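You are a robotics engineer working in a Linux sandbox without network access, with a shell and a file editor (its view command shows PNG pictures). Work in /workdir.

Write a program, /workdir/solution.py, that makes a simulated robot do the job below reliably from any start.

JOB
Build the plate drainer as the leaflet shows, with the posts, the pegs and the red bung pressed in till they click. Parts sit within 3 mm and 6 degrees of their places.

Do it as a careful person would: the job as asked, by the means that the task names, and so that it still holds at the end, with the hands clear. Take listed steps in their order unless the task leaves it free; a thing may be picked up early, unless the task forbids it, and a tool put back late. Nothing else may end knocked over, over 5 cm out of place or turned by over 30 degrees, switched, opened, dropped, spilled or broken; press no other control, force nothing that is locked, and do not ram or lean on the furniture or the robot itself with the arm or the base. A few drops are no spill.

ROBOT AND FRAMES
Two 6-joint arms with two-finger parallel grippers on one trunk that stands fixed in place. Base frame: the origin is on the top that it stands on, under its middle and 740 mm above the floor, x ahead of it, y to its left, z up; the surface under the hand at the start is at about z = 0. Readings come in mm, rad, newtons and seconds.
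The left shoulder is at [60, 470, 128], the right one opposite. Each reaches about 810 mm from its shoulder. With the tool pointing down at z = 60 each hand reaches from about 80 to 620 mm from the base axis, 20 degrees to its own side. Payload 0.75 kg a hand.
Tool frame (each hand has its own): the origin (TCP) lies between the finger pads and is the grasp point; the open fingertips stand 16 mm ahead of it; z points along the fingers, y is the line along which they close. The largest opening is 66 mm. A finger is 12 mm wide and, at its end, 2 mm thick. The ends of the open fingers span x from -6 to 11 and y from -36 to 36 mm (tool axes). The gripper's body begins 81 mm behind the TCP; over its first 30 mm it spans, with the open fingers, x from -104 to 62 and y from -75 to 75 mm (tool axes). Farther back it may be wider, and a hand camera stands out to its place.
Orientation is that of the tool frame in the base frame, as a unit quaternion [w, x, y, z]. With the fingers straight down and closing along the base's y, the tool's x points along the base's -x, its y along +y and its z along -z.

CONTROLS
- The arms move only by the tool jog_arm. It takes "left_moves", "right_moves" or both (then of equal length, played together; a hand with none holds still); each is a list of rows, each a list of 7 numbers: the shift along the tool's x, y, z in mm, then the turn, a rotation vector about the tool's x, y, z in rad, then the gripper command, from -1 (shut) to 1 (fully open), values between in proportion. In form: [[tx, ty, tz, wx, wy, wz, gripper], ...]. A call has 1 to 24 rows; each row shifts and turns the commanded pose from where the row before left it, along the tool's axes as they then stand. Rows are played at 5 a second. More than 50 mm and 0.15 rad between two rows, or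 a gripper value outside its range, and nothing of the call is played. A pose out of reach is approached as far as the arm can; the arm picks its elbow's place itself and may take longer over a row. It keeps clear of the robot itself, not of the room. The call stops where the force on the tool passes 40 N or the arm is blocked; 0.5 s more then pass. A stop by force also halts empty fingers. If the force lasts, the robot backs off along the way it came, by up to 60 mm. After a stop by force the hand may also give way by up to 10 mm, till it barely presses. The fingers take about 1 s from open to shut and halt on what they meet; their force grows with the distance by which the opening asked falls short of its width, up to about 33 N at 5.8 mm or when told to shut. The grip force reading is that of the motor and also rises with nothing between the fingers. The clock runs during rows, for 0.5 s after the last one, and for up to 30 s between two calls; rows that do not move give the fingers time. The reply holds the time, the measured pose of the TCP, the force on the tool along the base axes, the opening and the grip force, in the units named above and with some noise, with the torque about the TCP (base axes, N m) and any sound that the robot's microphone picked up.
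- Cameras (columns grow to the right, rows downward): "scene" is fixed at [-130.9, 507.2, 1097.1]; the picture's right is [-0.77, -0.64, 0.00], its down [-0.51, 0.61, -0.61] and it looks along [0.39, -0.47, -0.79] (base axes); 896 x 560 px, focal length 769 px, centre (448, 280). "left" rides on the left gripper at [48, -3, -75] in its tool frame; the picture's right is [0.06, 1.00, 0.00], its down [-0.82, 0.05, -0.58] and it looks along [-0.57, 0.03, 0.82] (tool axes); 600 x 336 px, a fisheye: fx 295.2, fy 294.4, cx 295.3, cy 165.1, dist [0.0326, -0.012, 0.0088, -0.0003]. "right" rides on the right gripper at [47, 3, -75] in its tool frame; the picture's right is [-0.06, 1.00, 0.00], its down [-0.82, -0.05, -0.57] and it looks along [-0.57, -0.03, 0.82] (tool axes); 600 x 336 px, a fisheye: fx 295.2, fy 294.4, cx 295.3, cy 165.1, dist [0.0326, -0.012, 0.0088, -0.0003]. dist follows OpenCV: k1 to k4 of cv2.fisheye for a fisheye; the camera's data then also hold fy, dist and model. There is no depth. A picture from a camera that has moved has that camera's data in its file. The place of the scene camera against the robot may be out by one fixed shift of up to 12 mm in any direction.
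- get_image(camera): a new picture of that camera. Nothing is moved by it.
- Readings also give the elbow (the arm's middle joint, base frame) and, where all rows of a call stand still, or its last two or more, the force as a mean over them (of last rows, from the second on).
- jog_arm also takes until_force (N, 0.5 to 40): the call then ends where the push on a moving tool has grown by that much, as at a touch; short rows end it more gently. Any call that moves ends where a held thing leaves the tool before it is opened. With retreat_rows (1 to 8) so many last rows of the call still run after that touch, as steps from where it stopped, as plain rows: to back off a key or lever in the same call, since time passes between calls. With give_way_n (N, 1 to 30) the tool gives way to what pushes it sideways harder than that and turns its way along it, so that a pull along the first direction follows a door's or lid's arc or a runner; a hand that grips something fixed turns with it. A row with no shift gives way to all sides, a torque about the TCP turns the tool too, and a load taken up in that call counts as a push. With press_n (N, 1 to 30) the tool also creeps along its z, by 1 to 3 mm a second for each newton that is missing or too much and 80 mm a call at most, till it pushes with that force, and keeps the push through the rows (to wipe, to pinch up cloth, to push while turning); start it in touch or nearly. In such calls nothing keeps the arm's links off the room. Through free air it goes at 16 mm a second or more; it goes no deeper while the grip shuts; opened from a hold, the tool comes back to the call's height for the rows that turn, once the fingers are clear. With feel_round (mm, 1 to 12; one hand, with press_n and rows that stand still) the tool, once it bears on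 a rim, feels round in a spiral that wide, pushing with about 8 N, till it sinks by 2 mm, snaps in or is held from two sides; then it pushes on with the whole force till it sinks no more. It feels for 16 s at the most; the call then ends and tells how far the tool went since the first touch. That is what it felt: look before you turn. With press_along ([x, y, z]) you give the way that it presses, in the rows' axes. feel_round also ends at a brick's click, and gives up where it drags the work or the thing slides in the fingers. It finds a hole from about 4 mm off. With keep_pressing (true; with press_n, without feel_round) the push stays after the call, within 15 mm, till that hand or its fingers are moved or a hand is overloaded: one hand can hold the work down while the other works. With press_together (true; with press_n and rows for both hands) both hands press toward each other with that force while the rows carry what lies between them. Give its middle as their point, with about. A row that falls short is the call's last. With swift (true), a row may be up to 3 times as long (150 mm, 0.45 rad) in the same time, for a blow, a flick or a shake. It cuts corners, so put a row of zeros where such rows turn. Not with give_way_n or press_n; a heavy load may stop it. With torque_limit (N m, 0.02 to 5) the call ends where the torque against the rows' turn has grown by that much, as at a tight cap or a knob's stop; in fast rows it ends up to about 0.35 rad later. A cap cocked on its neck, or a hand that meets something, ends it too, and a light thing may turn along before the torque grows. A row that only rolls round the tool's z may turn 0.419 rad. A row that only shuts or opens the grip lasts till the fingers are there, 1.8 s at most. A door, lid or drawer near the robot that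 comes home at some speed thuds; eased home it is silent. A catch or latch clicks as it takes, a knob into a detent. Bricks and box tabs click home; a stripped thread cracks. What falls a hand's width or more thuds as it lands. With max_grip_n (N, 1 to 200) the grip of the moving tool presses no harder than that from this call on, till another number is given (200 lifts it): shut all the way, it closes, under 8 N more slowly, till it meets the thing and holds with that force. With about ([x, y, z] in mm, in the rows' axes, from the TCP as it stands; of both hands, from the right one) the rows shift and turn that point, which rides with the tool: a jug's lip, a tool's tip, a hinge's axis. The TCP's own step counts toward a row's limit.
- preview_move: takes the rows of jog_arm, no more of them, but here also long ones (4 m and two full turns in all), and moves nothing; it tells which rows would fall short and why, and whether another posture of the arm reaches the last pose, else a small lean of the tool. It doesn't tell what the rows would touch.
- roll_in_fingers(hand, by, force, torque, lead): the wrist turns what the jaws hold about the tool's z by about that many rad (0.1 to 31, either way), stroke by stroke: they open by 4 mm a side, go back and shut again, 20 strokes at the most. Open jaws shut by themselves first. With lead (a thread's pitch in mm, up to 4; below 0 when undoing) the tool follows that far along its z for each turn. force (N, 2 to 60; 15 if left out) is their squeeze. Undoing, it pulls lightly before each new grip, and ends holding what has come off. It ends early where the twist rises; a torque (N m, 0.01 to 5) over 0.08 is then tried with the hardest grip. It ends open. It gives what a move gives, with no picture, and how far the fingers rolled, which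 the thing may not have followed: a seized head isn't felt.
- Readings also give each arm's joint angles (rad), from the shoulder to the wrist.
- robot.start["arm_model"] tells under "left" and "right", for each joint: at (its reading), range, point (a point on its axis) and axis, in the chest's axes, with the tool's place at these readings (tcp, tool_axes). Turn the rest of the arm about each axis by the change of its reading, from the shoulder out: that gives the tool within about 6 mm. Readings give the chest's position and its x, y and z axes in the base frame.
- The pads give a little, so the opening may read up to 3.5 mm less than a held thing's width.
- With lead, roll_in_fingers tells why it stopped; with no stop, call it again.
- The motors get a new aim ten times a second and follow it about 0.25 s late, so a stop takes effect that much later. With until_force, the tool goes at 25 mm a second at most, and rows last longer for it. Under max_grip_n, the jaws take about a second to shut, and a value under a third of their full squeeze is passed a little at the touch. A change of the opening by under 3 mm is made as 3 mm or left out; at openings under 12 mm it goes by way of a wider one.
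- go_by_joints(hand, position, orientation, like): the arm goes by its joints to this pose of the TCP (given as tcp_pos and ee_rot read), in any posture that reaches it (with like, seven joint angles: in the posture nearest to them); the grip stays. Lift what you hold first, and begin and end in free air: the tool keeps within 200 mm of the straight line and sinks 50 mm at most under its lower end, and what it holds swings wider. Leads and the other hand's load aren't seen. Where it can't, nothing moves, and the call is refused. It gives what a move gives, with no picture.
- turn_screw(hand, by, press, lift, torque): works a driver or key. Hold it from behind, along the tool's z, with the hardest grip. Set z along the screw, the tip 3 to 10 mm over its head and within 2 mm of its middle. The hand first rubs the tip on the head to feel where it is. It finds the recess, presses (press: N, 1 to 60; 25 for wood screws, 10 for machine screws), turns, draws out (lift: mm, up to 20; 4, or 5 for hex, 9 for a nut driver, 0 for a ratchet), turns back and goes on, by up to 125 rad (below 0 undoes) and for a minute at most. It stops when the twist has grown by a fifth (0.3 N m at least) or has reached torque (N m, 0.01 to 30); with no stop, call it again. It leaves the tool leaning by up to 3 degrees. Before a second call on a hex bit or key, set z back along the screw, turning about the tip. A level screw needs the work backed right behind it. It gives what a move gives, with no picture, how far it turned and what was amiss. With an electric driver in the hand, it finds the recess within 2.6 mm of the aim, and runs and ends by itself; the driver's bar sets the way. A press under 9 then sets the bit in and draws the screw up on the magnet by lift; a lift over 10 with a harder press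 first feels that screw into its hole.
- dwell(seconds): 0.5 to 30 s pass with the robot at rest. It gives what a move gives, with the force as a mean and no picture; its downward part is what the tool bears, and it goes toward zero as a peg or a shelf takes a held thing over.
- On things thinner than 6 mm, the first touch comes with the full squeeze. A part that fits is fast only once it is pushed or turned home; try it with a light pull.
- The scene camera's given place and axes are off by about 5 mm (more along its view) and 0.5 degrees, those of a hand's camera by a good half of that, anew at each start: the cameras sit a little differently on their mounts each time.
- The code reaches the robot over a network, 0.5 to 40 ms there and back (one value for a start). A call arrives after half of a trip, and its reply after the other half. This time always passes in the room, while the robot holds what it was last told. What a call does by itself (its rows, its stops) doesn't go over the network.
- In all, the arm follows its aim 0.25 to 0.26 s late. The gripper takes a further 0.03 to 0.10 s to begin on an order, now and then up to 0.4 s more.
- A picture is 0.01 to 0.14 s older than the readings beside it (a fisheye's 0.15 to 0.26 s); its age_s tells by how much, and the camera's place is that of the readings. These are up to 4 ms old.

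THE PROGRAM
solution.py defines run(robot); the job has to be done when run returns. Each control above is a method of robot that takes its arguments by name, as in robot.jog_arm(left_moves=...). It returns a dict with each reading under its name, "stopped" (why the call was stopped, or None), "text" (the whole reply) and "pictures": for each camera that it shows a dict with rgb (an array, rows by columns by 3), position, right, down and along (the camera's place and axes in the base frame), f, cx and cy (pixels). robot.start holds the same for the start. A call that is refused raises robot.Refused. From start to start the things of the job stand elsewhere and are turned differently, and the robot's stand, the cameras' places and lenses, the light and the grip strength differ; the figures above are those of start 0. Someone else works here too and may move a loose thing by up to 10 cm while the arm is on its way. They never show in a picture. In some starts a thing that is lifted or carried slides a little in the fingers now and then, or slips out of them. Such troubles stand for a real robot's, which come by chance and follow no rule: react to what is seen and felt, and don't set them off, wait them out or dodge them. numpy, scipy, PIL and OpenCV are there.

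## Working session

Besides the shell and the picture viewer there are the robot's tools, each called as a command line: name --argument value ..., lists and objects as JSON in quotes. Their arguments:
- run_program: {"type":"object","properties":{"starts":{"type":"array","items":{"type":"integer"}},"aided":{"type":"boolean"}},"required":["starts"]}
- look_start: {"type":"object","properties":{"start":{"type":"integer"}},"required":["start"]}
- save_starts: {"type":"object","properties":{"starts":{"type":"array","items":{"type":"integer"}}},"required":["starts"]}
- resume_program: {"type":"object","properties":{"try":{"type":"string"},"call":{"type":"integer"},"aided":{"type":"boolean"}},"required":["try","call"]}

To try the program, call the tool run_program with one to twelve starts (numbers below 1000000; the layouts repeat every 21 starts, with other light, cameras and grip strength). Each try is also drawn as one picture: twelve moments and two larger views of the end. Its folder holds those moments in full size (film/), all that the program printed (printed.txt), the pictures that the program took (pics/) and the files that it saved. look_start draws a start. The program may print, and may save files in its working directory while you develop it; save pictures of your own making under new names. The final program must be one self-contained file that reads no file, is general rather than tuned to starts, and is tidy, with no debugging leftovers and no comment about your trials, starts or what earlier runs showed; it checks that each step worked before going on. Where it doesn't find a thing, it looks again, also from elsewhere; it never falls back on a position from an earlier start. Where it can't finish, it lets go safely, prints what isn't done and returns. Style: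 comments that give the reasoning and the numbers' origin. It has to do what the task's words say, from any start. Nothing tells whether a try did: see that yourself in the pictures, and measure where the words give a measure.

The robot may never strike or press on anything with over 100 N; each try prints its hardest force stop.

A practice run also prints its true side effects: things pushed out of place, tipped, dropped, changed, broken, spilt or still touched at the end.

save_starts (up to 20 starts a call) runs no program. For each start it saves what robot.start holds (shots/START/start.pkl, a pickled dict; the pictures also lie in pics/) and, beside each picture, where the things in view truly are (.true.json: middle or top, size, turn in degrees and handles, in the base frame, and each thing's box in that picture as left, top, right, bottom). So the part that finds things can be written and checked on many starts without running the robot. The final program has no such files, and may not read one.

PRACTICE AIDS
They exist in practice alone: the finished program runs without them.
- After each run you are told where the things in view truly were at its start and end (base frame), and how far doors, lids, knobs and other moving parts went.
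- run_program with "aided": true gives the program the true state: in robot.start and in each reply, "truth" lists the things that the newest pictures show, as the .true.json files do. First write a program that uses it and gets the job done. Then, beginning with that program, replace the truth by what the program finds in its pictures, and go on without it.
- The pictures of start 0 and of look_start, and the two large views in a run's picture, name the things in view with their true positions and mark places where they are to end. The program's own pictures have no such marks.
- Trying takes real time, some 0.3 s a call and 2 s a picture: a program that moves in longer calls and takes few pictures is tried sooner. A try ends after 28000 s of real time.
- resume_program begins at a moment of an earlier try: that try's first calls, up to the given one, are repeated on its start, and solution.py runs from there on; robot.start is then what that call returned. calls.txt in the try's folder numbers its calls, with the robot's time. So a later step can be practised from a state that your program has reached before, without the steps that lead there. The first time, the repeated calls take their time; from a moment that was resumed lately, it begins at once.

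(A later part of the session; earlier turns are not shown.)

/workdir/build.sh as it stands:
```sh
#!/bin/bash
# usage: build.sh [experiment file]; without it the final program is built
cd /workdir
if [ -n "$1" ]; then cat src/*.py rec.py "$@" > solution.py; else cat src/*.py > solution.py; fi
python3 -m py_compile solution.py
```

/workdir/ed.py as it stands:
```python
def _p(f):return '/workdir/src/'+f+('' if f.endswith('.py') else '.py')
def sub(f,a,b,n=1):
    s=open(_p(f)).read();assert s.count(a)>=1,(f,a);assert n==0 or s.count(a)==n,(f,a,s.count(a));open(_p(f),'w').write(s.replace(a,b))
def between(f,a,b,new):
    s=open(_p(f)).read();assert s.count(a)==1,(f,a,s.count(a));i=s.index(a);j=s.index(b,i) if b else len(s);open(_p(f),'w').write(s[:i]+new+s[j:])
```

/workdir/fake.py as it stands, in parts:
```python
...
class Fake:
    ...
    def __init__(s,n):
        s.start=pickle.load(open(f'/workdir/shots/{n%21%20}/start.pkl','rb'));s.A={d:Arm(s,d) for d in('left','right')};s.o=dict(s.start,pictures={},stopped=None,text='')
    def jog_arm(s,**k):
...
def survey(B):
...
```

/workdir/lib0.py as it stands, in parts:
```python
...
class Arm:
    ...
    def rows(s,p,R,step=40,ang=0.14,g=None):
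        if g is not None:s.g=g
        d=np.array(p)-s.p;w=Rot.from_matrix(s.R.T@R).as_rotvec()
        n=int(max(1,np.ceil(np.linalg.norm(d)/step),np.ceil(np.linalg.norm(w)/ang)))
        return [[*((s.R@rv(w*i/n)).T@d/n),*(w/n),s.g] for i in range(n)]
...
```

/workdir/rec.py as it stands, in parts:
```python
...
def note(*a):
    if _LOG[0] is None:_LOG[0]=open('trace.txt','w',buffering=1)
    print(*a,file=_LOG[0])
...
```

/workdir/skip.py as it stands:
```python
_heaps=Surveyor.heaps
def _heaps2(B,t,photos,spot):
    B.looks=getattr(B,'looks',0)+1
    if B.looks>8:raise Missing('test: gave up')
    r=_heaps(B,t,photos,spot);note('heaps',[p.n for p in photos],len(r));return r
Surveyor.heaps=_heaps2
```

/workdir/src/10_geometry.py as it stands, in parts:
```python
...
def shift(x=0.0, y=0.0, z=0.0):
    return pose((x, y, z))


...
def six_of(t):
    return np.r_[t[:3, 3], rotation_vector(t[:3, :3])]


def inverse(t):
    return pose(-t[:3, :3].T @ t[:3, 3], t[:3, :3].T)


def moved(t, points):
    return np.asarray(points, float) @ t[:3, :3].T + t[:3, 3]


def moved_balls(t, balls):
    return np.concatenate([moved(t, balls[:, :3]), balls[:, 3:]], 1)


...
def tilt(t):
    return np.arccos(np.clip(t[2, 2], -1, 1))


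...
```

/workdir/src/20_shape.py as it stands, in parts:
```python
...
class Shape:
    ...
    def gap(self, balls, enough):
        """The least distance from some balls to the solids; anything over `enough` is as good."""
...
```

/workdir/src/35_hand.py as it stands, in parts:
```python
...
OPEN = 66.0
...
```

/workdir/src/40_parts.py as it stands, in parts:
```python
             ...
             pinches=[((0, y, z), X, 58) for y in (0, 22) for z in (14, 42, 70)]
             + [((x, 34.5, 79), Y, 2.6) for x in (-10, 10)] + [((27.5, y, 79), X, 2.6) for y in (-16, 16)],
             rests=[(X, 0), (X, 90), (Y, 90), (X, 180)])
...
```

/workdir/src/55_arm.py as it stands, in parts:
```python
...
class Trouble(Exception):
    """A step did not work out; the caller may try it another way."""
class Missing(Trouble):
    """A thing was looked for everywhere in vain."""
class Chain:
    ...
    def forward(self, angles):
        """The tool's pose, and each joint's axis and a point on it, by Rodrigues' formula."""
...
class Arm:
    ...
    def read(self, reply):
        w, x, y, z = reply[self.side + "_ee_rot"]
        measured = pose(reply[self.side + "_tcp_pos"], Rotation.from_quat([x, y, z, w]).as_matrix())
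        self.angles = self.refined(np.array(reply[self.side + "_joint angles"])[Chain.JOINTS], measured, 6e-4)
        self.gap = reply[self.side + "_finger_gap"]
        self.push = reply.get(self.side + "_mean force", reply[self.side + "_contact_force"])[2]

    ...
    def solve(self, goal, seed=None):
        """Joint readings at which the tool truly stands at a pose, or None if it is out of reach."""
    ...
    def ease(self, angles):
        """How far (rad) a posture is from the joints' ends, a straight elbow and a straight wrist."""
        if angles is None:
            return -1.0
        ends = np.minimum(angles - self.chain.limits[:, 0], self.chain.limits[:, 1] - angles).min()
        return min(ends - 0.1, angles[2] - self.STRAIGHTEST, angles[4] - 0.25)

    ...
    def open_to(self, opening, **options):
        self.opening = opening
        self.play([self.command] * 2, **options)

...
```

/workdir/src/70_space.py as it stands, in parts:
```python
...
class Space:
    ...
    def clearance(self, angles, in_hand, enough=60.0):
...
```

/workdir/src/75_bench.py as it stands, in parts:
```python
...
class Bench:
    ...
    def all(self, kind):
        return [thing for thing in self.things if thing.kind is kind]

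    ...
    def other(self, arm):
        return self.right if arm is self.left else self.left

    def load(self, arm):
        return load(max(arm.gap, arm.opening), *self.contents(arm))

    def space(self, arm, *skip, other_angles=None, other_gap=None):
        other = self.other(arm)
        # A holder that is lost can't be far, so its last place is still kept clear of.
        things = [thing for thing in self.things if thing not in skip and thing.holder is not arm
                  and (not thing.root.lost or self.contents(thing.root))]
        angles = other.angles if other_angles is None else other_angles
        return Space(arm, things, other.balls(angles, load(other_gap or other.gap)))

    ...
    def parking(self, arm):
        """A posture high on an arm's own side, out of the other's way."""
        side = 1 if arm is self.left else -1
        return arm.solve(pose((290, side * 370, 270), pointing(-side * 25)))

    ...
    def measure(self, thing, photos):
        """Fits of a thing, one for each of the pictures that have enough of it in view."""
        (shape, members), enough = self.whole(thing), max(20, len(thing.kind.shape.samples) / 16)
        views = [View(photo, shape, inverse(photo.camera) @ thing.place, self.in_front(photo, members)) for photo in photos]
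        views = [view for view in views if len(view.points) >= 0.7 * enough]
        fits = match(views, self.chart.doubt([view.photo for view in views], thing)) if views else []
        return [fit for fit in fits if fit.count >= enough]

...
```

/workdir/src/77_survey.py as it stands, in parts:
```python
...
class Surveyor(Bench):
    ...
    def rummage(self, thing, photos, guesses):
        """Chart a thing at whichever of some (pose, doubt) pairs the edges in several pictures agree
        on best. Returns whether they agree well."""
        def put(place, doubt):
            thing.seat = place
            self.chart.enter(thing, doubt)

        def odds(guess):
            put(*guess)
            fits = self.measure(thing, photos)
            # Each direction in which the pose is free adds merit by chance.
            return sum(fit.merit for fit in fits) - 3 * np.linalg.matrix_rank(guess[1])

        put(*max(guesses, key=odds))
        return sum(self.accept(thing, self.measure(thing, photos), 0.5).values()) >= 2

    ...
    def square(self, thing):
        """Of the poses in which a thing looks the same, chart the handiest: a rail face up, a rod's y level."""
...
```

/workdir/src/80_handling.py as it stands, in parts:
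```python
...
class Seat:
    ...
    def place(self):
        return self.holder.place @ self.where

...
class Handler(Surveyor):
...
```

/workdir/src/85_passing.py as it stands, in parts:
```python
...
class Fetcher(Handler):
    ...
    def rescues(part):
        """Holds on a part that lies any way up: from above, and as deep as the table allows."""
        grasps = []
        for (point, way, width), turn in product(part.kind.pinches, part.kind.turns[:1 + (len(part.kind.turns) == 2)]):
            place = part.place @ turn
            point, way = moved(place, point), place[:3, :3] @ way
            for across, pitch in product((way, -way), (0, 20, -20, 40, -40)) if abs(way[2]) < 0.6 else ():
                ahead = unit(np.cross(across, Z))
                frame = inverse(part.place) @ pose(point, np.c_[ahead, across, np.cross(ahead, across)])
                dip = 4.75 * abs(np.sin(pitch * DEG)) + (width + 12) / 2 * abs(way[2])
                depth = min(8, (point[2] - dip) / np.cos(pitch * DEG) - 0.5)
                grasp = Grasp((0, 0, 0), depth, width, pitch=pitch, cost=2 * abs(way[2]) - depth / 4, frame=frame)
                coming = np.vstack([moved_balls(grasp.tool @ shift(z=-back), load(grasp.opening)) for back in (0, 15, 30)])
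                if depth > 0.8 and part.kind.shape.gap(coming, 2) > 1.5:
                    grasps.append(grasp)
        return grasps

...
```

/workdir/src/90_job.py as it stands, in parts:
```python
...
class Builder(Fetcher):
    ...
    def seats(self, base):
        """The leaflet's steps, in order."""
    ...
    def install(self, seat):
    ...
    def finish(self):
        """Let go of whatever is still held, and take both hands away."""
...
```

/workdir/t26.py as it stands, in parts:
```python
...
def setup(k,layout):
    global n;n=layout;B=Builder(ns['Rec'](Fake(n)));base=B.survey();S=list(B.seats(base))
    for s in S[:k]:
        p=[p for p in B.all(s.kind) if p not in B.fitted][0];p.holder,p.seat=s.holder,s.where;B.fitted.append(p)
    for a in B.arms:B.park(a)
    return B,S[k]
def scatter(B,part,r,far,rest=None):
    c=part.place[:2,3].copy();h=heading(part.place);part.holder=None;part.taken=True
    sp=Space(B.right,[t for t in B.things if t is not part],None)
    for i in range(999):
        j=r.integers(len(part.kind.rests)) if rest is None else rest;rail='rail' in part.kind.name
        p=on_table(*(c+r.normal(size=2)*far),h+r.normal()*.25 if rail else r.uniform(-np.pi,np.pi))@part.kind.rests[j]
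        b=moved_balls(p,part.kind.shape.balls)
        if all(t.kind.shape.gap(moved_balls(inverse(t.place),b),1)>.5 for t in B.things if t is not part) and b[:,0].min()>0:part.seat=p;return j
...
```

```bash
cd /workdir && python3 - <<'E'
import json
d=json.load(open('shots/20/pics/000_scene.true.json'))['things']
open('xt.py','a').write('\nTRUE[20]='+repr([(t['name'],t['centre'][0],t['centre'][1],t['yaw']) for t in d])+'\n')
E
sed -i 's/shots\/{n%21%20}/shots\/{n%21 or 20}/' fake.py; ls shots/ | wc -l; ls start0
./build.sh none.py
(timeout 560 python3 t26.py 15,25,0,42 17,25,0,42 17,25,1 > /tmp/a.txt 2>&1 &) ; timeout 560 python3 t26.py 0,60,2 9,40,0 9,40,1 9,40,2 9,40,3 > /tmp/b.txt 2>&1; cat /tmp/a.txt /tmp/b.txt
```

```text
21
pics
long rail [((0, 'direct'), 41), ((0, 'g'), 1)] 44
   short rail 10 rest 0 REACH [ 496. -102.    5.] z [0. 0. 1.] x [-0.1  1.   0. ]
   short rail 16 rest 0 REACH [645. 171.   5.] z [0. 0. 1.] x [0.6 0.8 0. ]
   short rail 31 rest 0 REACH [521. -67.   5.] z [0. 0. 1.] x [0.2 1.  0. ]
short rail [((0, 'REACH'), 3), ((0, 'direct'), 29), ((0, 'g'), 10)] 49
   short rail 4 rest 1 REACH [627. 165.  10.] z [ 0.6 -0.8  0. ] x [0.8 0.6 0. ]
   short rail 10 rest 1 REACH [ 496. -102.   10.] z [1.  0.1 0. ] x [-0.1  1.   0. ]
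   short rail 16 rest 1 REACH [645. 171.  10.] z [ 0.8 -0.6  0. ] x [0.6 0.8 0. ]
short rail [((1, 'REACH'), 3), ((1, 'hand_over'), 18)] 41
   bung 0 rest 2 NOPASS [633. 102.  10.] z [-0.2  0.9 -0.3] x [-0.1  0.3  1. ]
   bung 1 rest 2 REACH [596. 219.  10.] z [-0.7  0.6 -0.3] x [-0.2  0.2  1. ]
   bung 2 rest 2 NOPASS [128. -92.  10.] z [ 0.9  0.4 -0.3] x [0.3 0.1 1. ]
   bung 3 rest 2 NOPASS [132. -22.  10.] z [-0.4 -0.9 -0.3] x [-0.1 -0.3  1. ]
   bung 4 rest 2 NOPASS [123.  29.  10.] z [ 0.1  0.9 -0.3] x [0.  0.3 1. ]
   bung 5 rest 2 NOPASS [  55. -117.   10.] z [ 0.1 -0.9 -0.3] x [ 0.  -0.3  1. ]
   bung 6 rest 2 NOPASS [219. 144.  10.] z [-0.7 -0.6 -0.3] x [-0.2 -0.2  1. ]
   bung 7 rest 2 NOPASS [235. -21.  10.] z [ 0.9  0.2 -0.3] x [0.3 0.  1. ]
   bung 8 rest 2 NOPASS [231. 130.  10.] z [-0.6 -0.7 -0.3] x [-0.2 -0.2  1. ]
   bung 9 rest 2 NOPASS [187. 348.  10.] z [ 0.6 -0.8 -0.3] x [ 0.2 -0.2  1. ]
   bung 10 rest 2 REACH [589. 222.  10.] z [-0.7  0.6 -0.3] x [-0.2  0.2  1. ]
   bung 11 rest 2 NOPASS [371. 134.  10.] z [ 0.6 -0.8 -0.3] x [ 0.2 -0.2  1. ]
   bung 12 rest 2 NOPASS [227. 208.  10.] z [-0.9  0.4 -0.3] x [-0.3  0.1  1. ]
   bung 13 rest 2 REACH [512. -69.  10.] z [ 0.9  0.4 -0.3] x [0.3 0.1 1. ]
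   bung 14 rest 2 NOPASS [189.  83.  10.] z [ 0.9 -0.3 -0.3] x [ 0.3 -0.1  1. ]
   bung 15 rest 2 NOPASS [364. 176.  10.] z [-0.8 -0.5 -0.3] x [-0.3 -0.2  1. ]
   bung 16 rest 2 NOPASS [198. 217.  10.] z [-0.5  0.8 -0.3] x [-0.2  0.3  1. ]
   bung 17 rest 2 REACH [233. 134.  10.] z [ 0.3 -0.9 -0.3] x [ 0.1 -0.3  1. ]
   bung 18 rest 2 NOPASS [175.  40.  10.] z [-0.9 -0.2 -0.3] x [-0.3 -0.1  1. ]
   bung 19 rest 2 NOPASS [428. 154.  10.] z [-0.9 -0.1 -0.3] x [-0.3 -0.   1. ]
   bung 20 rest 2 NOPASS [126. 312.  10.] z [-0.7  0.7 -0.3] x [-0.2  0.2  1. ]
bung [((2, 'NOPASS'), 17), ((2, 'REACH'), 4)] 211
caddy [((0, 'direct'), 21)] 18
   caddy 3 rest 1 REACH [ 550. -550.   36.] z [0.9 0.3 0. ] x [-0.3  0.9  0. ]
   caddy 5 rest 1 NOPASS [ 392. -469.   36.] z [ 0.1 -1.   0. ] x [1.  0.1 0. ]
   caddy 8 rest 1 NOPASS [ 441. -546.   36.] z [-0.9 -0.4  0. ] x [ 0.4 -0.9  0. ]
   caddy 9 rest 1 NOPASS [ 518. -482.   36.] z [ 0.6 -0.8  0. ] x [0.8 0.6 0. ]
   caddy 12 rest 1 NOPASS [ 388. -415.   36.] z [-0.9  0.4  0. ] x [-0.4 -0.9  0. ]
   caddy 13 rest 1 REACH [ 548. -529.   36.] z [0.9 0.4 0. ] x [-0.4  0.9  0. ]
   caddy 14 rest 1 NOPASS [ 537. -520.   36.] z [ 1.  -0.3  0. ] x [0.3 1.  0. ]
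   caddy 15 rest 1 NOPASS [ 299. -518.   36.] z [-0.8 -0.6  0. ] x [ 0.6 -0.8  0. ]
   caddy 17 rest 1 NOPASS [ 408. -504.   36.] z [-0.7 -0.8  0. ] x [ 0.8 -0.7  0. ]
caddy [((1, 'NOPASS'), 7), ((1, 'REACH'), 2), ((1, 'direct'), 2), ((1, 'g'), 10)] 112
   caddy 0 rest 2 REACH [ 461. -461.   29.] z [-1.  -0.3  0. ] x [-0. -0. -1.]
   caddy 1 rest 2 REACH [ 465. -483.   29.] z [-0.6 -0.8  0. ] x [-0. -0. -1.]
   caddy 3 rest 2 REACH [ 445. -466.   29.] z [ 0.9 -0.4  0. ] x [ 0. -0. -1.]
   caddy 4 rest 2 REACH [ 403. -420.   29.] z [-1.   0.1  0. ] x [-0.  0. -1.]
   caddy 6 rest 2 REACH [ 588. -475.   29.] z [-1.   0.1  0. ] x [-0.  0. -1.]
   caddy 7 rest 2 REACH [ 501. -493.   29.] z [-0.2  1.   0. ] x [-0.  0. -1.]
   caddy 8 rest 2 REACH [ 473. -457.   29.] z [-0.8 -0.6  0. ] x [-0. -0. -1.]
   caddy 9 rest 2 REACH [ 518. -482.   29.] z [0.8 0.6 0. ] x [ 0.  0. -1.]
   caddy 10 rest 2 REACH [ 461. -509.   29.] z [-0.5  0.9  0. ] x [-0.  0. -1.]
   caddy 11 rest 2 REACH [ 484. -509.   29.] z [-0.9  0.4  0. ] x [-0.  0. -1.]
   caddy 12 rest 2 REACH [ 388. -415.   29.] z [-0.4 -0.9  0. ] x [-0. -0. -1.]
   caddy 14 rest 2 REACH [ 537. -520.   29.] z [0.3 1.  0. ] x [ 0.  0. -1.]
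   caddy 15 rest 2 REACH [ 299. -518.   29.] z [ 0.6 -0.8  0. ] x [ 0. -0. -1.]
   caddy 16 rest 2 REACH [ 507. -513.   29.] z [-0.8 -0.6  0. ] x [-0. -0. -1.]
   caddy 17 rest 2 REACH [ 408. -504.   29.] z [ 0.8 -0.7  0. ] x [ 0. -0. -1.]
   caddy 18 rest 2 REACH [ 376. -588.   29.] z [ 0.2 -1.   0. ] x [ 0. -0. -1.]
   caddy 19 rest 2 REACH [ 437. -389.   29.] z [0.2 1.  0. ] x [ 0.  0. -1.]
   caddy 20 rest 2 REACH [ 528. -468.   29.] z [-0.7 -0.7  0. ] x [-0. -0. -1.]
caddy [((2, 'REACH'), 18), ((2, 'g'), 3)] 16
   caddy 0 rest 3 NOPASS [ 461. -461.   42.] z [-0.  0. -1.] x [-1.  -0.3  0. ]
   caddy 1 rest 3 NOPASS [ 465. -483.   42.] z [-0.  0. -1.] x [-0.6 -0.8  0. ]
   caddy 2 rest 3 NOPASS [ 465. -535.   42.] z [ 0.  0. -1.] x [-0.4  0.9  0. ]
   caddy 3 rest 3 REACH [ 550. -550.   42.] z [ 0.  0. -1.] x [-0.3  0.9  0. ]
   caddy 4 rest 3 NOPASS [ 403. -420.   42.] z [ 0.  0. -1.] x [-1.   0.1  0. ]
   caddy 5 rest 3 NOPASS [ 392. -469.   42.] z [ 0. -0. -1.] x [1.  0.1 0. ]
   caddy 6 rest 3 NOPASS [ 560. -441.   42.] z [-0. -0. -1.] x [ 0.5 -0.9  0. ]
   caddy 7 rest 3 NOPASS [ 501. -493.   42.] z [ 0.  0. -1.] x [-0.2  1.   0. ]
   caddy 8 rest 3 NOPASS [ 441. -546.   42.] z [-0. -0. -1.] x [ 0.4 -0.9  0. ]
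   caddy 9 rest 3 NOPASS [ 518. -482.   42.] z [ 0. -0. -1.] x [0.8 0.6 0. ]
   caddy 10 rest 3 NOPASS [ 461. -509.   42.] z [ 0.  0. -1.] x [-0.5  0.9  0. ]
   caddy 11 rest 3 NOPASS [ 505. -443.   42.] z [ 0. -0. -1.] x [0.8 0.6 0. ]
   caddy 12 rest 3 NOPASS [ 388. -415.   42.] z [-0.  0. -1.] x [-0.4 -0.9  0. ]
   caddy 13 rest 3 REACH [ 548. -529.   42.] z [ 0.  0. -1.] x [-0.4  0.9  0. ]
   caddy 14 rest 3 NOPASS [ 537. -520.   42.] z [ 0. -0. -1.] x [0.3 1.  0. ]
   caddy 15 rest 3 NOPASS [ 299. -518.   42.] z [-0. -0. -1.] x [ 0.6 -0.8  0. ]
   caddy 16 rest 3 NOPASS [ 507. -513.   42.] z [-0.  0. -1.] x [-0.8 -0.6  0. ]
   caddy 17 rest 3 NOPASS [ 408. -504.   42.] z [-0. -0. -1.] x [ 0.8 -0.7  0. ]
   caddy 18 rest 3 NOPASS [ 376. -588.   42.] z [-0. -0. -1.] x [ 0.2 -1.   0. ]
   caddy 19 rest 3 NOPASS [ 447. -376.   42.] z [-0. -0. -1.] x [ 0.1 -1.   0. ]
   caddy 20 rest 3 NOPASS [ 528. -468.   42.] z [-0.  0. -1.] x [-0.7 -0.7  0. ]
caddy [((3, 'NOPASS'), 19), ((3, 'REACH'), 2)] 177
```

```bash
cd /workdir && ls runs | tr '\n' ' '; echo; grep -l "left the tool" runs/*/trace.txt | while read f; do echo "== $f"; grep -n -B4 -A1 "held thing left" $f | cut -c1-170 | head -14; done 2>/dev/null | head -120
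```

```text
002_start1 003_start0 004_start0 005_start0 006_start0 006_start1 007_start0 007_start1 007_start14 008_start0 008_start1 008_start2 008_start3 008_start4 008_start5 009_start0 009_start1 009_start2 009_start3 009_start4 009_start5 010_start0 010_start14 010_start21 010_start35 010_start42 010_start56 011_start0 011_start14 011_start21 011_start22 011_start35 011_start43 012_start22 012_start25 012_start27 012_start30 012_start31 012_start32 012_start35 012_start36 012_start37 012_start39 013_start63 013_start64 013_start65 013_start66 013_start67 013_start68 013_start69 013_start70 014_start69 015_start72 015_start73 015_start74 015_start75 015_start76 015_start77 015_start78 015_start79 015_start80 015_start81 015_start82 015_start83 016_start0 017_start76 017_start79 017_start80 017_start82 017_start83 017_start84 017_start85 017_start86 018_start84 018_start87 018_start88 018_start89 018_start90 018_start91 019_start1 019_start10 019_start3 019_start4 019_start6 019_start8 
== runs/013_start66/trace.txt
985-> reach_for right long rail grasp[0]  #768 t=1403.4 cpu=401
986-   [770] r long rail n=120 s=0.74 [-0.9 -0.3  0.1] [-0.   0.  -0.1] 
987-< reach_for [-0.18  0.02 -0.   -0.    0.   -0.  ]
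988-> fit long rail long rail #778 t=1419.8 cpu=404
989:    778 right stopped in row 5 (right hand): the held thing left the tool; the commanded pose is now the measured one
990:!  fit the right arm stopped in row 5 (right hand): the held thing left the tool; the commanded pose is now the measured one
991-> recover #779 t=1424.5 cpu=405
== runs/013_start67/trace.txt
975-> pick left short rail grasp[37]  #751 t=1401.0 cpu=391
976-> reach_for left short rail grasp[37]  #752 t=1412.5 cpu=391
977-   [755] l short rail n=122 s=0.75 [-0.5  0.9 -0.1] [ 0.   0.  -0.2] 
978-< reach_for [-0.84 -1.11 -1.19 -0.   -0.    0.01]
979:    763 left stopped in row 6 (left hand): the held thing left the tool; the commanded pose is now the measured one
980:!  pick the left arm stopped in row 6 (left hand): the held thing left the tool; the commanded pose is now the measured one
981-> recover #764 t=1433.8 cpu=393
== runs/015_start76/trace.txt
987-> find base  #861 t=1163.4 cpu=132
988-< find False
989-> find base  #864 t=1171.4 cpu=133
990-< find False
991:    864 left heard: thud | stopped in row 6 (left hand): the held thing left the tool; the commanded pose is now the measured one
992:!  hunt the left arm stopped in row 6 (left hand): the held thing left the tool; the commanded pose is now the measured one
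993-> recover #865 t=1175.8 cpu=135
== runs/015_start82/trace.txt
1134-> find base  #1021 t=1356.3 cpu=159
1135-< find False
1136-> find base  #1023 t=1360.0 cpu=160
1137-< find False
1138:    1023 right heard: thud | stopped in row 20 (right hand): the held thing left the tool; the commanded pose is now the measured one
1139:!  hunt the right arm stopped in row 20 (right hand): the held thing left the tool; the commanded pose is now the measured one
1140-> recover #1024 t=1366.2 cpu=162
== runs/015_start83/trace.txt
1301-> find base  #1161 t=1532.6 cpu=159
1302-< find False
1303-> find base  #1163 t=1536.1 cpu=161
1304-< find False
1305:    1163 right heard: thud | stopped in row 8 (right hand): the held thing left the tool; the commanded pose is now the measured one
1306-> find base  #1166 t=1542.0 cpu=161
== runs/017_start86/trace.txt
512-> reach_for right caddy grasp[1]  #401 t=506.6 cpu=54
513-   [403] r caddy n=160 s=0.85 [0.3 0.1 0.9] [-0.1 -0.  -0.3] 
514-< reach_for [ 0.04 -0.2  -0.1   0.   -0.    0.01]
515-> fit caddy caddy  #410 t=520.5 cpu=54
516:    410 right stopped in row 6 (right hand): the held thing left the tool; the commanded pose is now the measured one
517:!  fit the right arm stopped in row 6 (right hand): the held thing left the tool; the commanded pose is now the measured one
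518-> recover #411 t=523.2 cpu=55
```

```bash
cd /workdir && python3 - <<'E'
import pickle,glob,numpy as np
for r in ['010_start56','013_start66','013_start67','017_start86']:
    f=glob.glob(f'runs/{r}/log.pkl')
    if not f: print(r,'no log');continue
    L=pickle.load(open(f[0],'rb'))
    idx=[i for i,(n,k,o) in enumerate(L) if 'left the tool' in (o.get('text') or '')]
    print(r,idx)
    for i in idx[:1]:
        for j in range(i-4,i+3):
            n,k,o=L[j];s='left' if 'left_moves' in L[i][1] else 'right'
            if n=='jog_arm':print('  ',j,len(k.get(s+'_moves',[])),o['clock'],o[s+'_tcp_pos'],o[s+'_finger_gap'],o[s+'_grasp_force'],[l for l in o['text'].split('\n') if 'heard' in l])
E
grep -n -i "slip\|drop" runs/010_start56/printed.txt runs/010_start56/trace.txt | head; ls runs/010_start56
```

```text
010_start56 [95]
   91 4 125.9 [502.7, -482.4, 94.2] 66.1 0.1 []
   92 2 126.8 [499.7, -482.5, 80.0] 66.1 0.0 []
   93 2 127.8 [501.9, -483.7, 79.5] 66.1 0.1 []
   94 2 129.4 [502.1, -484.2, 79.5] 57.1 27.9 []
   95 4 131.7 [503.0, -484.9, 105.7] 0.0 22.1 []
calls.txt
film
film.png
im
log.pkl
ov
pics
printed.txt
solution.pyTraceback (most recent call last):
  File "<stdin>", line 10, in <module>
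IndexError: list index out of range
grep: runs/010_start56/trace.txt: No such file or directory
```

```bash
cd /workdir && python3 - <<'E'
import pickle,glob,numpy as np
for r in ['013_start66','013_start67','017_start86']:
    f=glob.glob(f'runs/{r}/log.pkl')
    if not f: print(r,'no log');continue
    L=pickle.load(open(f[0],'rb'))
    idx=[i for i,(n,k,o) in enumerate(L) if 'left the tool' in (o.get('text') or '')]
    print(r,idx)
    for i in idx[:1]:
        for j in range(i-3,min(i+2,len(L))):
            n,k,o=L[j];s='left' if 'left_moves' in L[i][1] else 'right'
            if n=='jog_arm':print('  ',j,len(k.get(s+'_moves',[])),o['clock'],o[s+'_tcp_pos'],o[s+'_finger_gap'],o[s+'_grasp_force'],[l for l in o['text'].split('\n') if 'heard' in l])
E
cat runs/010_start56/printed.txt | tail -5
```

```text
013_start66 [778]
   775 2 1416.8 [232.0, 0.2, 15.5] 24.6 0.1 []
   776 2 1418.2 [231.6, 0.1, 15.0] 11.7 33.1 []
   777 4 1419.8 [231.8, -1.0, 43.9] 11.7 33.3 []
   778 24 1424.5 [292.9, -15.9, 139.6] 0.0 25.9 []
   779 2 1426.0 [292.9, -16.0, 139.4] 0.0 24.8 []
013_start67 [763]
   760 2 1429.1 [624.3, 121.8, 20.1] 19.8 0.0 []
   761 2 1430.2 [625.1, 121.6, 20.2] 19.8 0.0 []
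   762 2 1431.6 [625.7, 121.1, 21.2] 13.0 33.3 []
   763 6 1433.8 [625.5, 123.5, 51.4] 0.0 26.3 []
   764 2 1435.0 [625.5, 123.5, 51.5] 0.0 26.0 []
017_start86 [410]
   407 2 517.6 [458.1, -521.3, 79.7] 65.8 0.0 []
   408 2 519.2 [458.1, -521.3, 79.5] 56.9 32.7 []
   409 4 520.5 [457.2, -521.8, 108.5] 56.9 33.1 []
   410 19 523.2 [431.5, -416.3, 218.9] 0.0 25.7 []
   411 2 524.1 [431.5, -416.3, 218.8] 0.0 26.2 []
    self.play(commands + [command] * (len(rows) == 1))
    ~~~~~~~~~^^^^^^^^^^^^^^^^^^^^^^^^^^^^^^^^^^^^^^^^^
  File "solution.py", line 928, in play
    raise Trouble(f"the {self.side} arm {reply['stopped']}")
<run_path>.Trouble: the right arm stopped in row 4 (right hand): the held thing left the tool; the commanded pose is now the measured one
```

```bash
cd /workdir && cat > e.py <<'E'
from ed import *
sub('40_parts','''             + [((x, 34.5, 79), Y, 2.6) for x in (-10, 10)] + [((27.5, y, 79), X, 2.6) for y in (-16, 16)],''',
'''             + [((x, 34.5, 82), Y, 2.6) for x in (-16, 16)] + [((27.5, y, 82), X, 2.6) for y in (-20, 20)],''')
sub('85_passing','''product((way, -way), (0, 20, -20, 40, -40)) if abs(way[2]) < 0.6 else ():''','''product((way, -way), (0, 20, -20, 36, -36, 48, -48)) if abs(way[2]) < 0.6 else ():''')
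sub('85_passing','''                coming = np.vstack([moved_balls(grasp.tool @ shift(z=-back), load(grasp.opening)) for back in (0, 15, 30)])
''','''                # The nearer the hand comes to a part's top, the less it has to turn to stand it up.
                grasp.cost += 3 * part.kind.stands * (np.pi - tilt(grasp.tool))
                coming = np.vstack([moved_balls(grasp.tool @ shift(z=-back), load(grasp.opening)) for back in (0, 15, 30)])
''')
E
python3 e.py && ./build.sh none.py
(timeout 560 python3 t26.py 9,40,1 9,40,2 > /tmp/a.txt 2>&1 &) ; timeout 560 python3 t26.py 0,60,2 0,60,1,10 > /tmp/b.txt 2>&1; cat /tmp/a.txt /tmp/b.txt
```

```text
   caddy 3 rest 1 REACH [ 550. -550.   36.] z [0.9 0.3 0. ] x [-0.3  0.9  0. ]
   caddy 5 rest 1 NOPASS [ 392. -469.   36.] z [ 0.1 -1.   0. ] x [1.  0.1 0. ]
   caddy 8 rest 1 NOPASS [ 441. -546.   36.] z [-0.9 -0.4  0. ] x [ 0.4 -0.9  0. ]
   caddy 9 rest 1 NOPASS [ 518. -482.   36.] z [ 0.6 -0.8  0. ] x [0.8 0.6 0. ]
   caddy 13 rest 1 REACH [ 548. -529.   36.] z [0.9 0.4 0. ] x [-0.4  0.9  0. ]
   caddy 14 rest 1 NOPASS [ 537. -520.   36.] z [ 1.  -0.3  0. ] x [0.3 1.  0. ]
   caddy 15 rest 1 NOPASS [ 299. -518.   36.] z [-0.8 -0.6  0. ] x [ 0.6 -0.8  0. ]
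   caddy 17 rest 1 NOPASS [ 408. -504.   36.] z [-0.7 -0.8  0. ] x [ 0.8 -0.7  0. ]
caddy [((1, 'NOPASS'), 6), ((1, 'REACH'), 2), ((1, 'direct'), 2), ((1, 'g'), 11)] 118
   caddy 0 rest 2 REACH [ 461. -461.   29.] z [-1.  -0.3  0. ] x [-0. -0. -1.]
   caddy 1 rest 2 REACH [ 465. -483.   29.] z [-0.6 -0.8  0. ] x [-0. -0. -1.]
   caddy 3 rest 2 REACH [ 445. -466.   29.] z [ 0.9 -0.4  0. ] x [ 0. -0. -1.]
   caddy 4 rest 2 REACH [ 403. -420.   29.] z [-1.   0.1  0. ] x [-0.  0. -1.]
   caddy 5 rest 2 REACH [ 392. -469.   29.] z [1.  0.1 0. ] x [ 0.  0. -1.]
   caddy 6 rest 2 REACH [ 588. -475.   29.] z [-1.   0.1  0. ] x [-0.  0. -1.]
   caddy 7 rest 2 REACH [ 501. -493.   29.] z [-0.2  1.   0. ] x [-0.  0. -1.]
   caddy 8 rest 2 REACH [ 473. -457.   29.] z [-0.8 -0.6  0. ] x [-0. -0. -1.]
   caddy 9 rest 2 REACH [ 518. -482.   29.] z [0.8 0.6 0. ] x [ 0.  0. -1.]
   caddy 10 rest 2 REACH [ 461. -509.   29.] z [-0.5  0.9  0. ] x [-0.  0. -1.]
   caddy 11 rest 2 REACH [ 484. -509.   29.] z [-0.9  0.4  0. ] x [-0.  0. -1.]
   caddy 12 rest 2 REACH [ 388. -415.   29.] z [-0.4 -0.9  0. ] x [-0. -0. -1.]
   caddy 14 rest 2 REACH [ 537. -520.   29.] z [0.3 1.  0. ] x [ 0.  0. -1.]
   caddy 15 rest 2 REACH [ 299. -518.   29.] z [ 0.6 -0.8  0. ] x [ 0. -0. -1.]
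   caddy 16 rest 2 REACH [ 507. -513.   29.] z [-0.8 -0.6  0. ] x [-0. -0. -1.]
   caddy 17 rest 2 REACH [ 408. -504.   29.] z [ 0.8 -0.7  0. ] x [ 0. -0. -1.]
   caddy 18 rest 2 REACH [ 376. -588.   29.] z [ 0.2 -1.   0. ] x [ 0. -0. -1.]
   caddy 19 rest 2 REACH [ 437. -389.   29.] z [0.2 1.  0. ] x [ 0.  0. -1.]
   caddy 20 rest 2 REACH [ 528. -468.   29.] z [-0.7 -0.7  0. ] x [-0. -0. -1.]
caddy [((2, 'REACH'), 19), ((2, 'g'), 2)] 18
   bung 0 rest 2 NOPASS [633. 102.  10.] z [-0.2  0.9 -0.3] x [-0.1  0.3  1. ]
   bung 1 rest 2 REACH [596. 219.  10.] z [-0.7  0.6 -0.3] x [-0.2  0.2  1. ]
   bung 2 rest 2 NOPASS [128. -92.  10.] z [ 0.9  0.4 -0.3] x [0.3 0.1 1. ]
   bung 3 rest 2 NOPASS [132. -22.  10.] z [-0.4 -0.9 -0.3] x [-0.1 -0.3  1. ]
   bung 5 rest 2 NOPASS [  55. -117.   10.] z [ 0.1 -0.9 -0.3] x [ 0.  -0.3  1. ]
   bung 6 rest 2 NOPASS [219. 144.  10.] z [-0.7 -0.6 -0.3] x [-0.2 -0.2  1. ]
   bung 7 rest 2 NOPASS [235. -21.  10.] z [ 0.9  0.2 -0.3] x [0.3 0.  1. ]
   bung 8 rest 2 NOPASS [231. 130.  10.] z [-0.6 -0.7 -0.3] x [-0.2 -0.2  1. ]
   bung 9 rest 2 NOPASS [187. 348.  10.] z [ 0.6 -0.8 -0.3] x [ 0.2 -0.2  1. ]
   bung 10 rest 2 REACH [589. 222.  10.] z [-0.7  0.6 -0.3] x [-0.2  0.2  1. ]
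   bung 11 rest 2 NOPASS [371. 134.  10.] z [ 0.6 -0.8 -0.3] x [ 0.2 -0.2  1. ]
   bung 13 rest 2 REACH [512. -69.  10.] z [ 0.9  0.4 -0.3] x [0.3 0.1 1. ]
   bung 14 rest 2 NOPASS [189.  83.  10.] z [ 0.9 -0.3 -0.3] x [ 0.3 -0.1  1. ]
   bung 15 rest 2 NOPASS [364. 176.  10.] z [-0.8 -0.5 -0.3] x [-0.3 -0.2  1. ]
   bung 16 rest 2 NOPASS [198. 217.  10.] z [-0.5  0.8 -0.3] x [-0.2  0.3  1. ]
   bung 17 rest 2 NOPASS [233. 134.  10.] z [ 0.3 -0.9 -0.3] x [ 0.1 -0.3  1. ]
   bung 18 rest 2 NOPASS [175.  40.  10.] z [-0.9 -0.2 -0.3] x [-0.3 -0.1  1. ]
   bung 19 rest 2 NOPASS [428. 154.  10.] z [-0.9 -0.1 -0.3] x [-0.3 -0.   1. ]
   bung 20 rest 2 NOPASS [126. 312.  10.] z [-0.7  0.7 -0.3] x [-0.2  0.2  1. ]
bung [((2, 'NOPASS'), 16), ((2, 'REACH'), 3), ((2, 'g'), 2)] 241
bung [((1, 'direct'), 7), ((1, 'g'), 3)] 13
```

```bash
cd /workdir && cat > t27.py <<'E'
import sys
A=sys.argv[1:];sys.argv=['x']
exec(open('/workdir/t26.py').read().split("if __name__=='__main__':\n  import")[0])
k,far,rest=map(int,A[0].split(','))
for i in map(int,A[1:]):
    r=np.random.default_rng(i);B,seat=setup(k,i%21);parts=[p for p in B.all(seat.kind) if p not in B.fitted];part=parts[r.integers(len(parts))]
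    j=scatter(B,part,r,far,rest);B.square(part);print(i,moved(part.place,part.kind.shape.middle).round(),part.place[:3,2].round(1))
    for g in B.rescues(part):
        tool=part.place@g.tool;out=[]
        for arm in B.arms:
            q=arm.solve(tool);sp=B.space(arm,part,other_angles=B.parking(B.other(arm)))
            if q is None:continue
            balls=arm.balls(q,load(g.opening));near=min(((t.kind.shape.gap(moved_balls(inverse(t.place),balls),50)-t.kind.berth,t.kind.name) for t in B.things if t is not part))
            out.append((arm.side[0],round(arm.ease(q),2),q.round(2).tolist(),round(sp.clearance(q,load(g.opening)),1),near[1],round(near[0],1)))
        print('  ',tool[:3,3].round(),tool[:3,2].round(2),out)
E
python3 t27.py 9,40,2 0 4 9 7
```

```text
0 [ 461. -461.   29.] [-1.  -0.3  0. ]
   [ 410. -439.   21.] [ 0.72  0.19 -0.67] [('r', np.float64(0.12), [-0.03, 0.06, 2.63, 2.59, 0.42, -2.83], np.float64(-20.9), 'post', np.float64(-20.9))]
   [ 406. -440.   16.] [ 0.72  0.19 -0.67] [('r', np.float64(0.2), [-0.04, 0.07, 2.65, 2.62, 0.45, 0.28], np.float64(-21.7), 'post', np.float64(-21.7))]
   [ 423. -507.   16.] [ 0.72  0.19 -0.67] [('r', np.float64(0.26), [-0.33, 0.13, 2.55, 2.13, 0.51, 0.53], np.float64(-10.7), 'room', np.float64(-10.7))]
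   [ 428. -506.   21.] [ 0.72  0.19 -0.67] [('r', np.float64(0.23), [-0.32, 0.12, 2.53, 2.1, 0.48, -2.56], np.float64(-9.5), 'room', np.float64(-9.5))]
4 [ 403. -420.   29.] [-1.   0.1  0. ]
   [ 365. -379.   21.] [ 0.73 -0.11 -0.67] [('r', np.float64(0.33), [0.62, 0.03, 2.68, -1.94, 0.59, 2.58], np.float64(-29.2), 'post', np.float64(-29.2))]
   [ 361. -379.   16.] [ 0.73 -0.11 -0.67] [('r', np.float64(0.32), [0.64, 0.05, 2.69, -1.97, 0.61, -0.51], np.float64(-32.6), 'post', np.float64(-32.6))]
   [ 350. -447.   16.] [ 0.73 -0.11 -0.67] [('r', np.float64(0.18), [0.31, -0.04, 2.83, -2.45, 0.54, -0.3], np.float64(-22.7), 'post', np.float64(-22.7))]
   [ 355. -448.   21.] [ 0.73 -0.11 -0.67] [('r', np.float64(0.16), [0.29, -0.07, 2.81, -2.42, 0.5, 2.79], np.float64(-24.9), 'post', np.float64(-24.9))]
9 [ 518. -482.   29.] [0.8 0.6 0. ]
   [ 573. -484.   21.] [-0.59 -0.45 -0.67] []
   [ 577. -481.   16.] [-0.59 -0.45 -0.67] []
   [ 535. -426.   16.] [-0.59 -0.45 -0.67] []
   [ 532. -429.   21.] [-0.59 -0.45 -0.67] []
7 [ 501. -493.   29.] [-0.2  1.   0. ]
   [ 528. -445.   21.] [ 0.12 -0.73 -0.67] [('r', np.float64(0.46), [0.37, 0.66, 1.52, -0.85, 1.31, 2.17], np.float64(-21.0), 'leaflet', np.float64(-21.0))]
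   [ 527. -440.   16.] [ 0.12 -0.73 -0.67] [('r', np.float64(0.45), [0.38, 0.68, 1.52, -0.85, 1.31, -0.96], np.float64(-20.7), 'leaflet', np.float64(-20.7))]
   [ 459. -451.   16.] [ 0.12 -0.73 -0.67] [('r', np.float64(0.61), [0.41, 0.51, 1.85, -0.87, 1.22, -0.82], np.float64(-11.6), 'base', np.float64(-11.6))]
   [ 460. -456.   21.] [ 0.12 -0.73 -0.67] [('r', np.float64(0.63), [0.4, 0.49, 1.85, -0.87, 1.22, 2.31], np.float64(-8.9), 'post', np.float64(-8.9))]
```

```bash
cd /workdir && cat > e.py <<'E'
from ed import *
sub('40_parts','''[((x, 34.5, 82), Y, 2.6) for x in (-16, 16)] + [((27.5, y, 82), X, 2.6) for y in (-20, 20)]''',
'''[((x, 34.5, 83.5), Y, 2.6) for x in (-13, 13)] + [((27.5, y, 83.5), X, 2.6) for y in (-20, 20)]''')
sub('85_passing','''(0, 20, -20, 36, -36, 48, -48)''','''(0, 20, -20, 34, -34, 48, -48)''')
sub('77_survey','''self.measure(thing, photos), 0.5).values()) >= 2''','''self.measure(thing, photos), 0.45).values()) >= 2''')
E
python3 e.py
cat > drop.py <<'E'
# test harness: parts are let go of on purpose, some rows after they were taken, to practise the recovery
DROPS={};_COUNT={}
_grips=Handler.grips
_pick=Handler.pick
def _pick2(B,arm,part,*a):
    k=part.kind.name;d=DROPS[k].pop(0) if DROPS.get(k) and not part.taken else None
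    _COUNT.pop(arm,None)
    if d:_COUNT[arm]=[d,part]
    _pick(B,arm,part,*a)
Handler.pick=_pick2
_play3=Arm.play
def _play4(a,commands,**k):
    c=_COUNT.get(a)
    if not c or c[1].holder is not a:return _play3(a,commands,**k)
    if len(commands)<c[0]:
        c[0]-=len(commands);return _play3(a,commands,**k)
    del _COUNT[a];n=c[0];rows=[];here=a.chain.forward(a.command)[0]
    for i,q in enumerate((commands+[commands[-1]]*3)[:min(n+2,24)]):
        there=a.chain.forward(q)[0];rows.append([*six_of(inverse(here)@there).tolist(),-1 if i<n-1 else min(1,2*(a.grasp.width+14)/OPEN-1)]);here=there;a.command=q.copy()
    a.read(a.robot.jog_arm(**{a.side+'_moves':rows}));note('DROP',c[1].kind.name,c[1].place[:3,3]);a.open_to(0);raise Trouble('test drop')
Arm.play=_play4
def _build(B):
    base=B.survey();S=list(B.seats(base))
    for i in PLAN:
        try:B.install(S[i])
        except Trouble as e:
            print('SKIP',S[i].kind.name,repr(e));note('SKIP',traceback.format_exc());B.finish()
            for t in B.all(S[i].kind):
                if t.taken and t not in B.fitted:B.fitted.append(t)
Builder.build=_build
_hunt=Surveyor.hunt
def _hunt2(B,t):
    B.looks=0;_hunt(B,t);note('FOUND',t.kind.name,moved(t.place,t.kind.shape.middle),'z axis',t.place[:3,2],'x axis',t.place[:3,0])
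Surveyor.hunt=_hunt2
_heaps=Surveyor.heaps
def _heaps2(B,t,photos,spot):
    B.looks+=1
    if B.looks>5:raise Missing('test: gave up')
    r=_heaps(B,t,photos,spot);note('heaps',[p.n for p in photos],len(r));return r
Surveyor.heaps=_heaps2
E
cat > plan.py <<'E'
_run0=run
def run(robot):
    global PLAN
    r=np.random.default_rng(int(abs(robot.start['left_tcp_pos'][0]*10+robot.start['right_tcp_pos'][1]*1000)))
    def d():return int(r.integers(4,13))
    PLAN=range(19)
    DROPS.update({'bung':[d()],'caddy':[d()],'long rail':[d(),d()],'short rail':[d(),d()]})
    _run0(robot)
E
sed -i 's/B.looks>8/B.looks>14/' skip.py
./build.sh none.py; timeout 300 python3 t26.py 9,40,2 | tail -1; timeout 200 python3 fake.py quick 2 | tail -3; ./build.sh drop.py plan.py
```

```text
caddy [((2, 'REACH'), 16), ((2, 'g'), 5)] 25
== 2
real 24 rss 112 cpu 25
```

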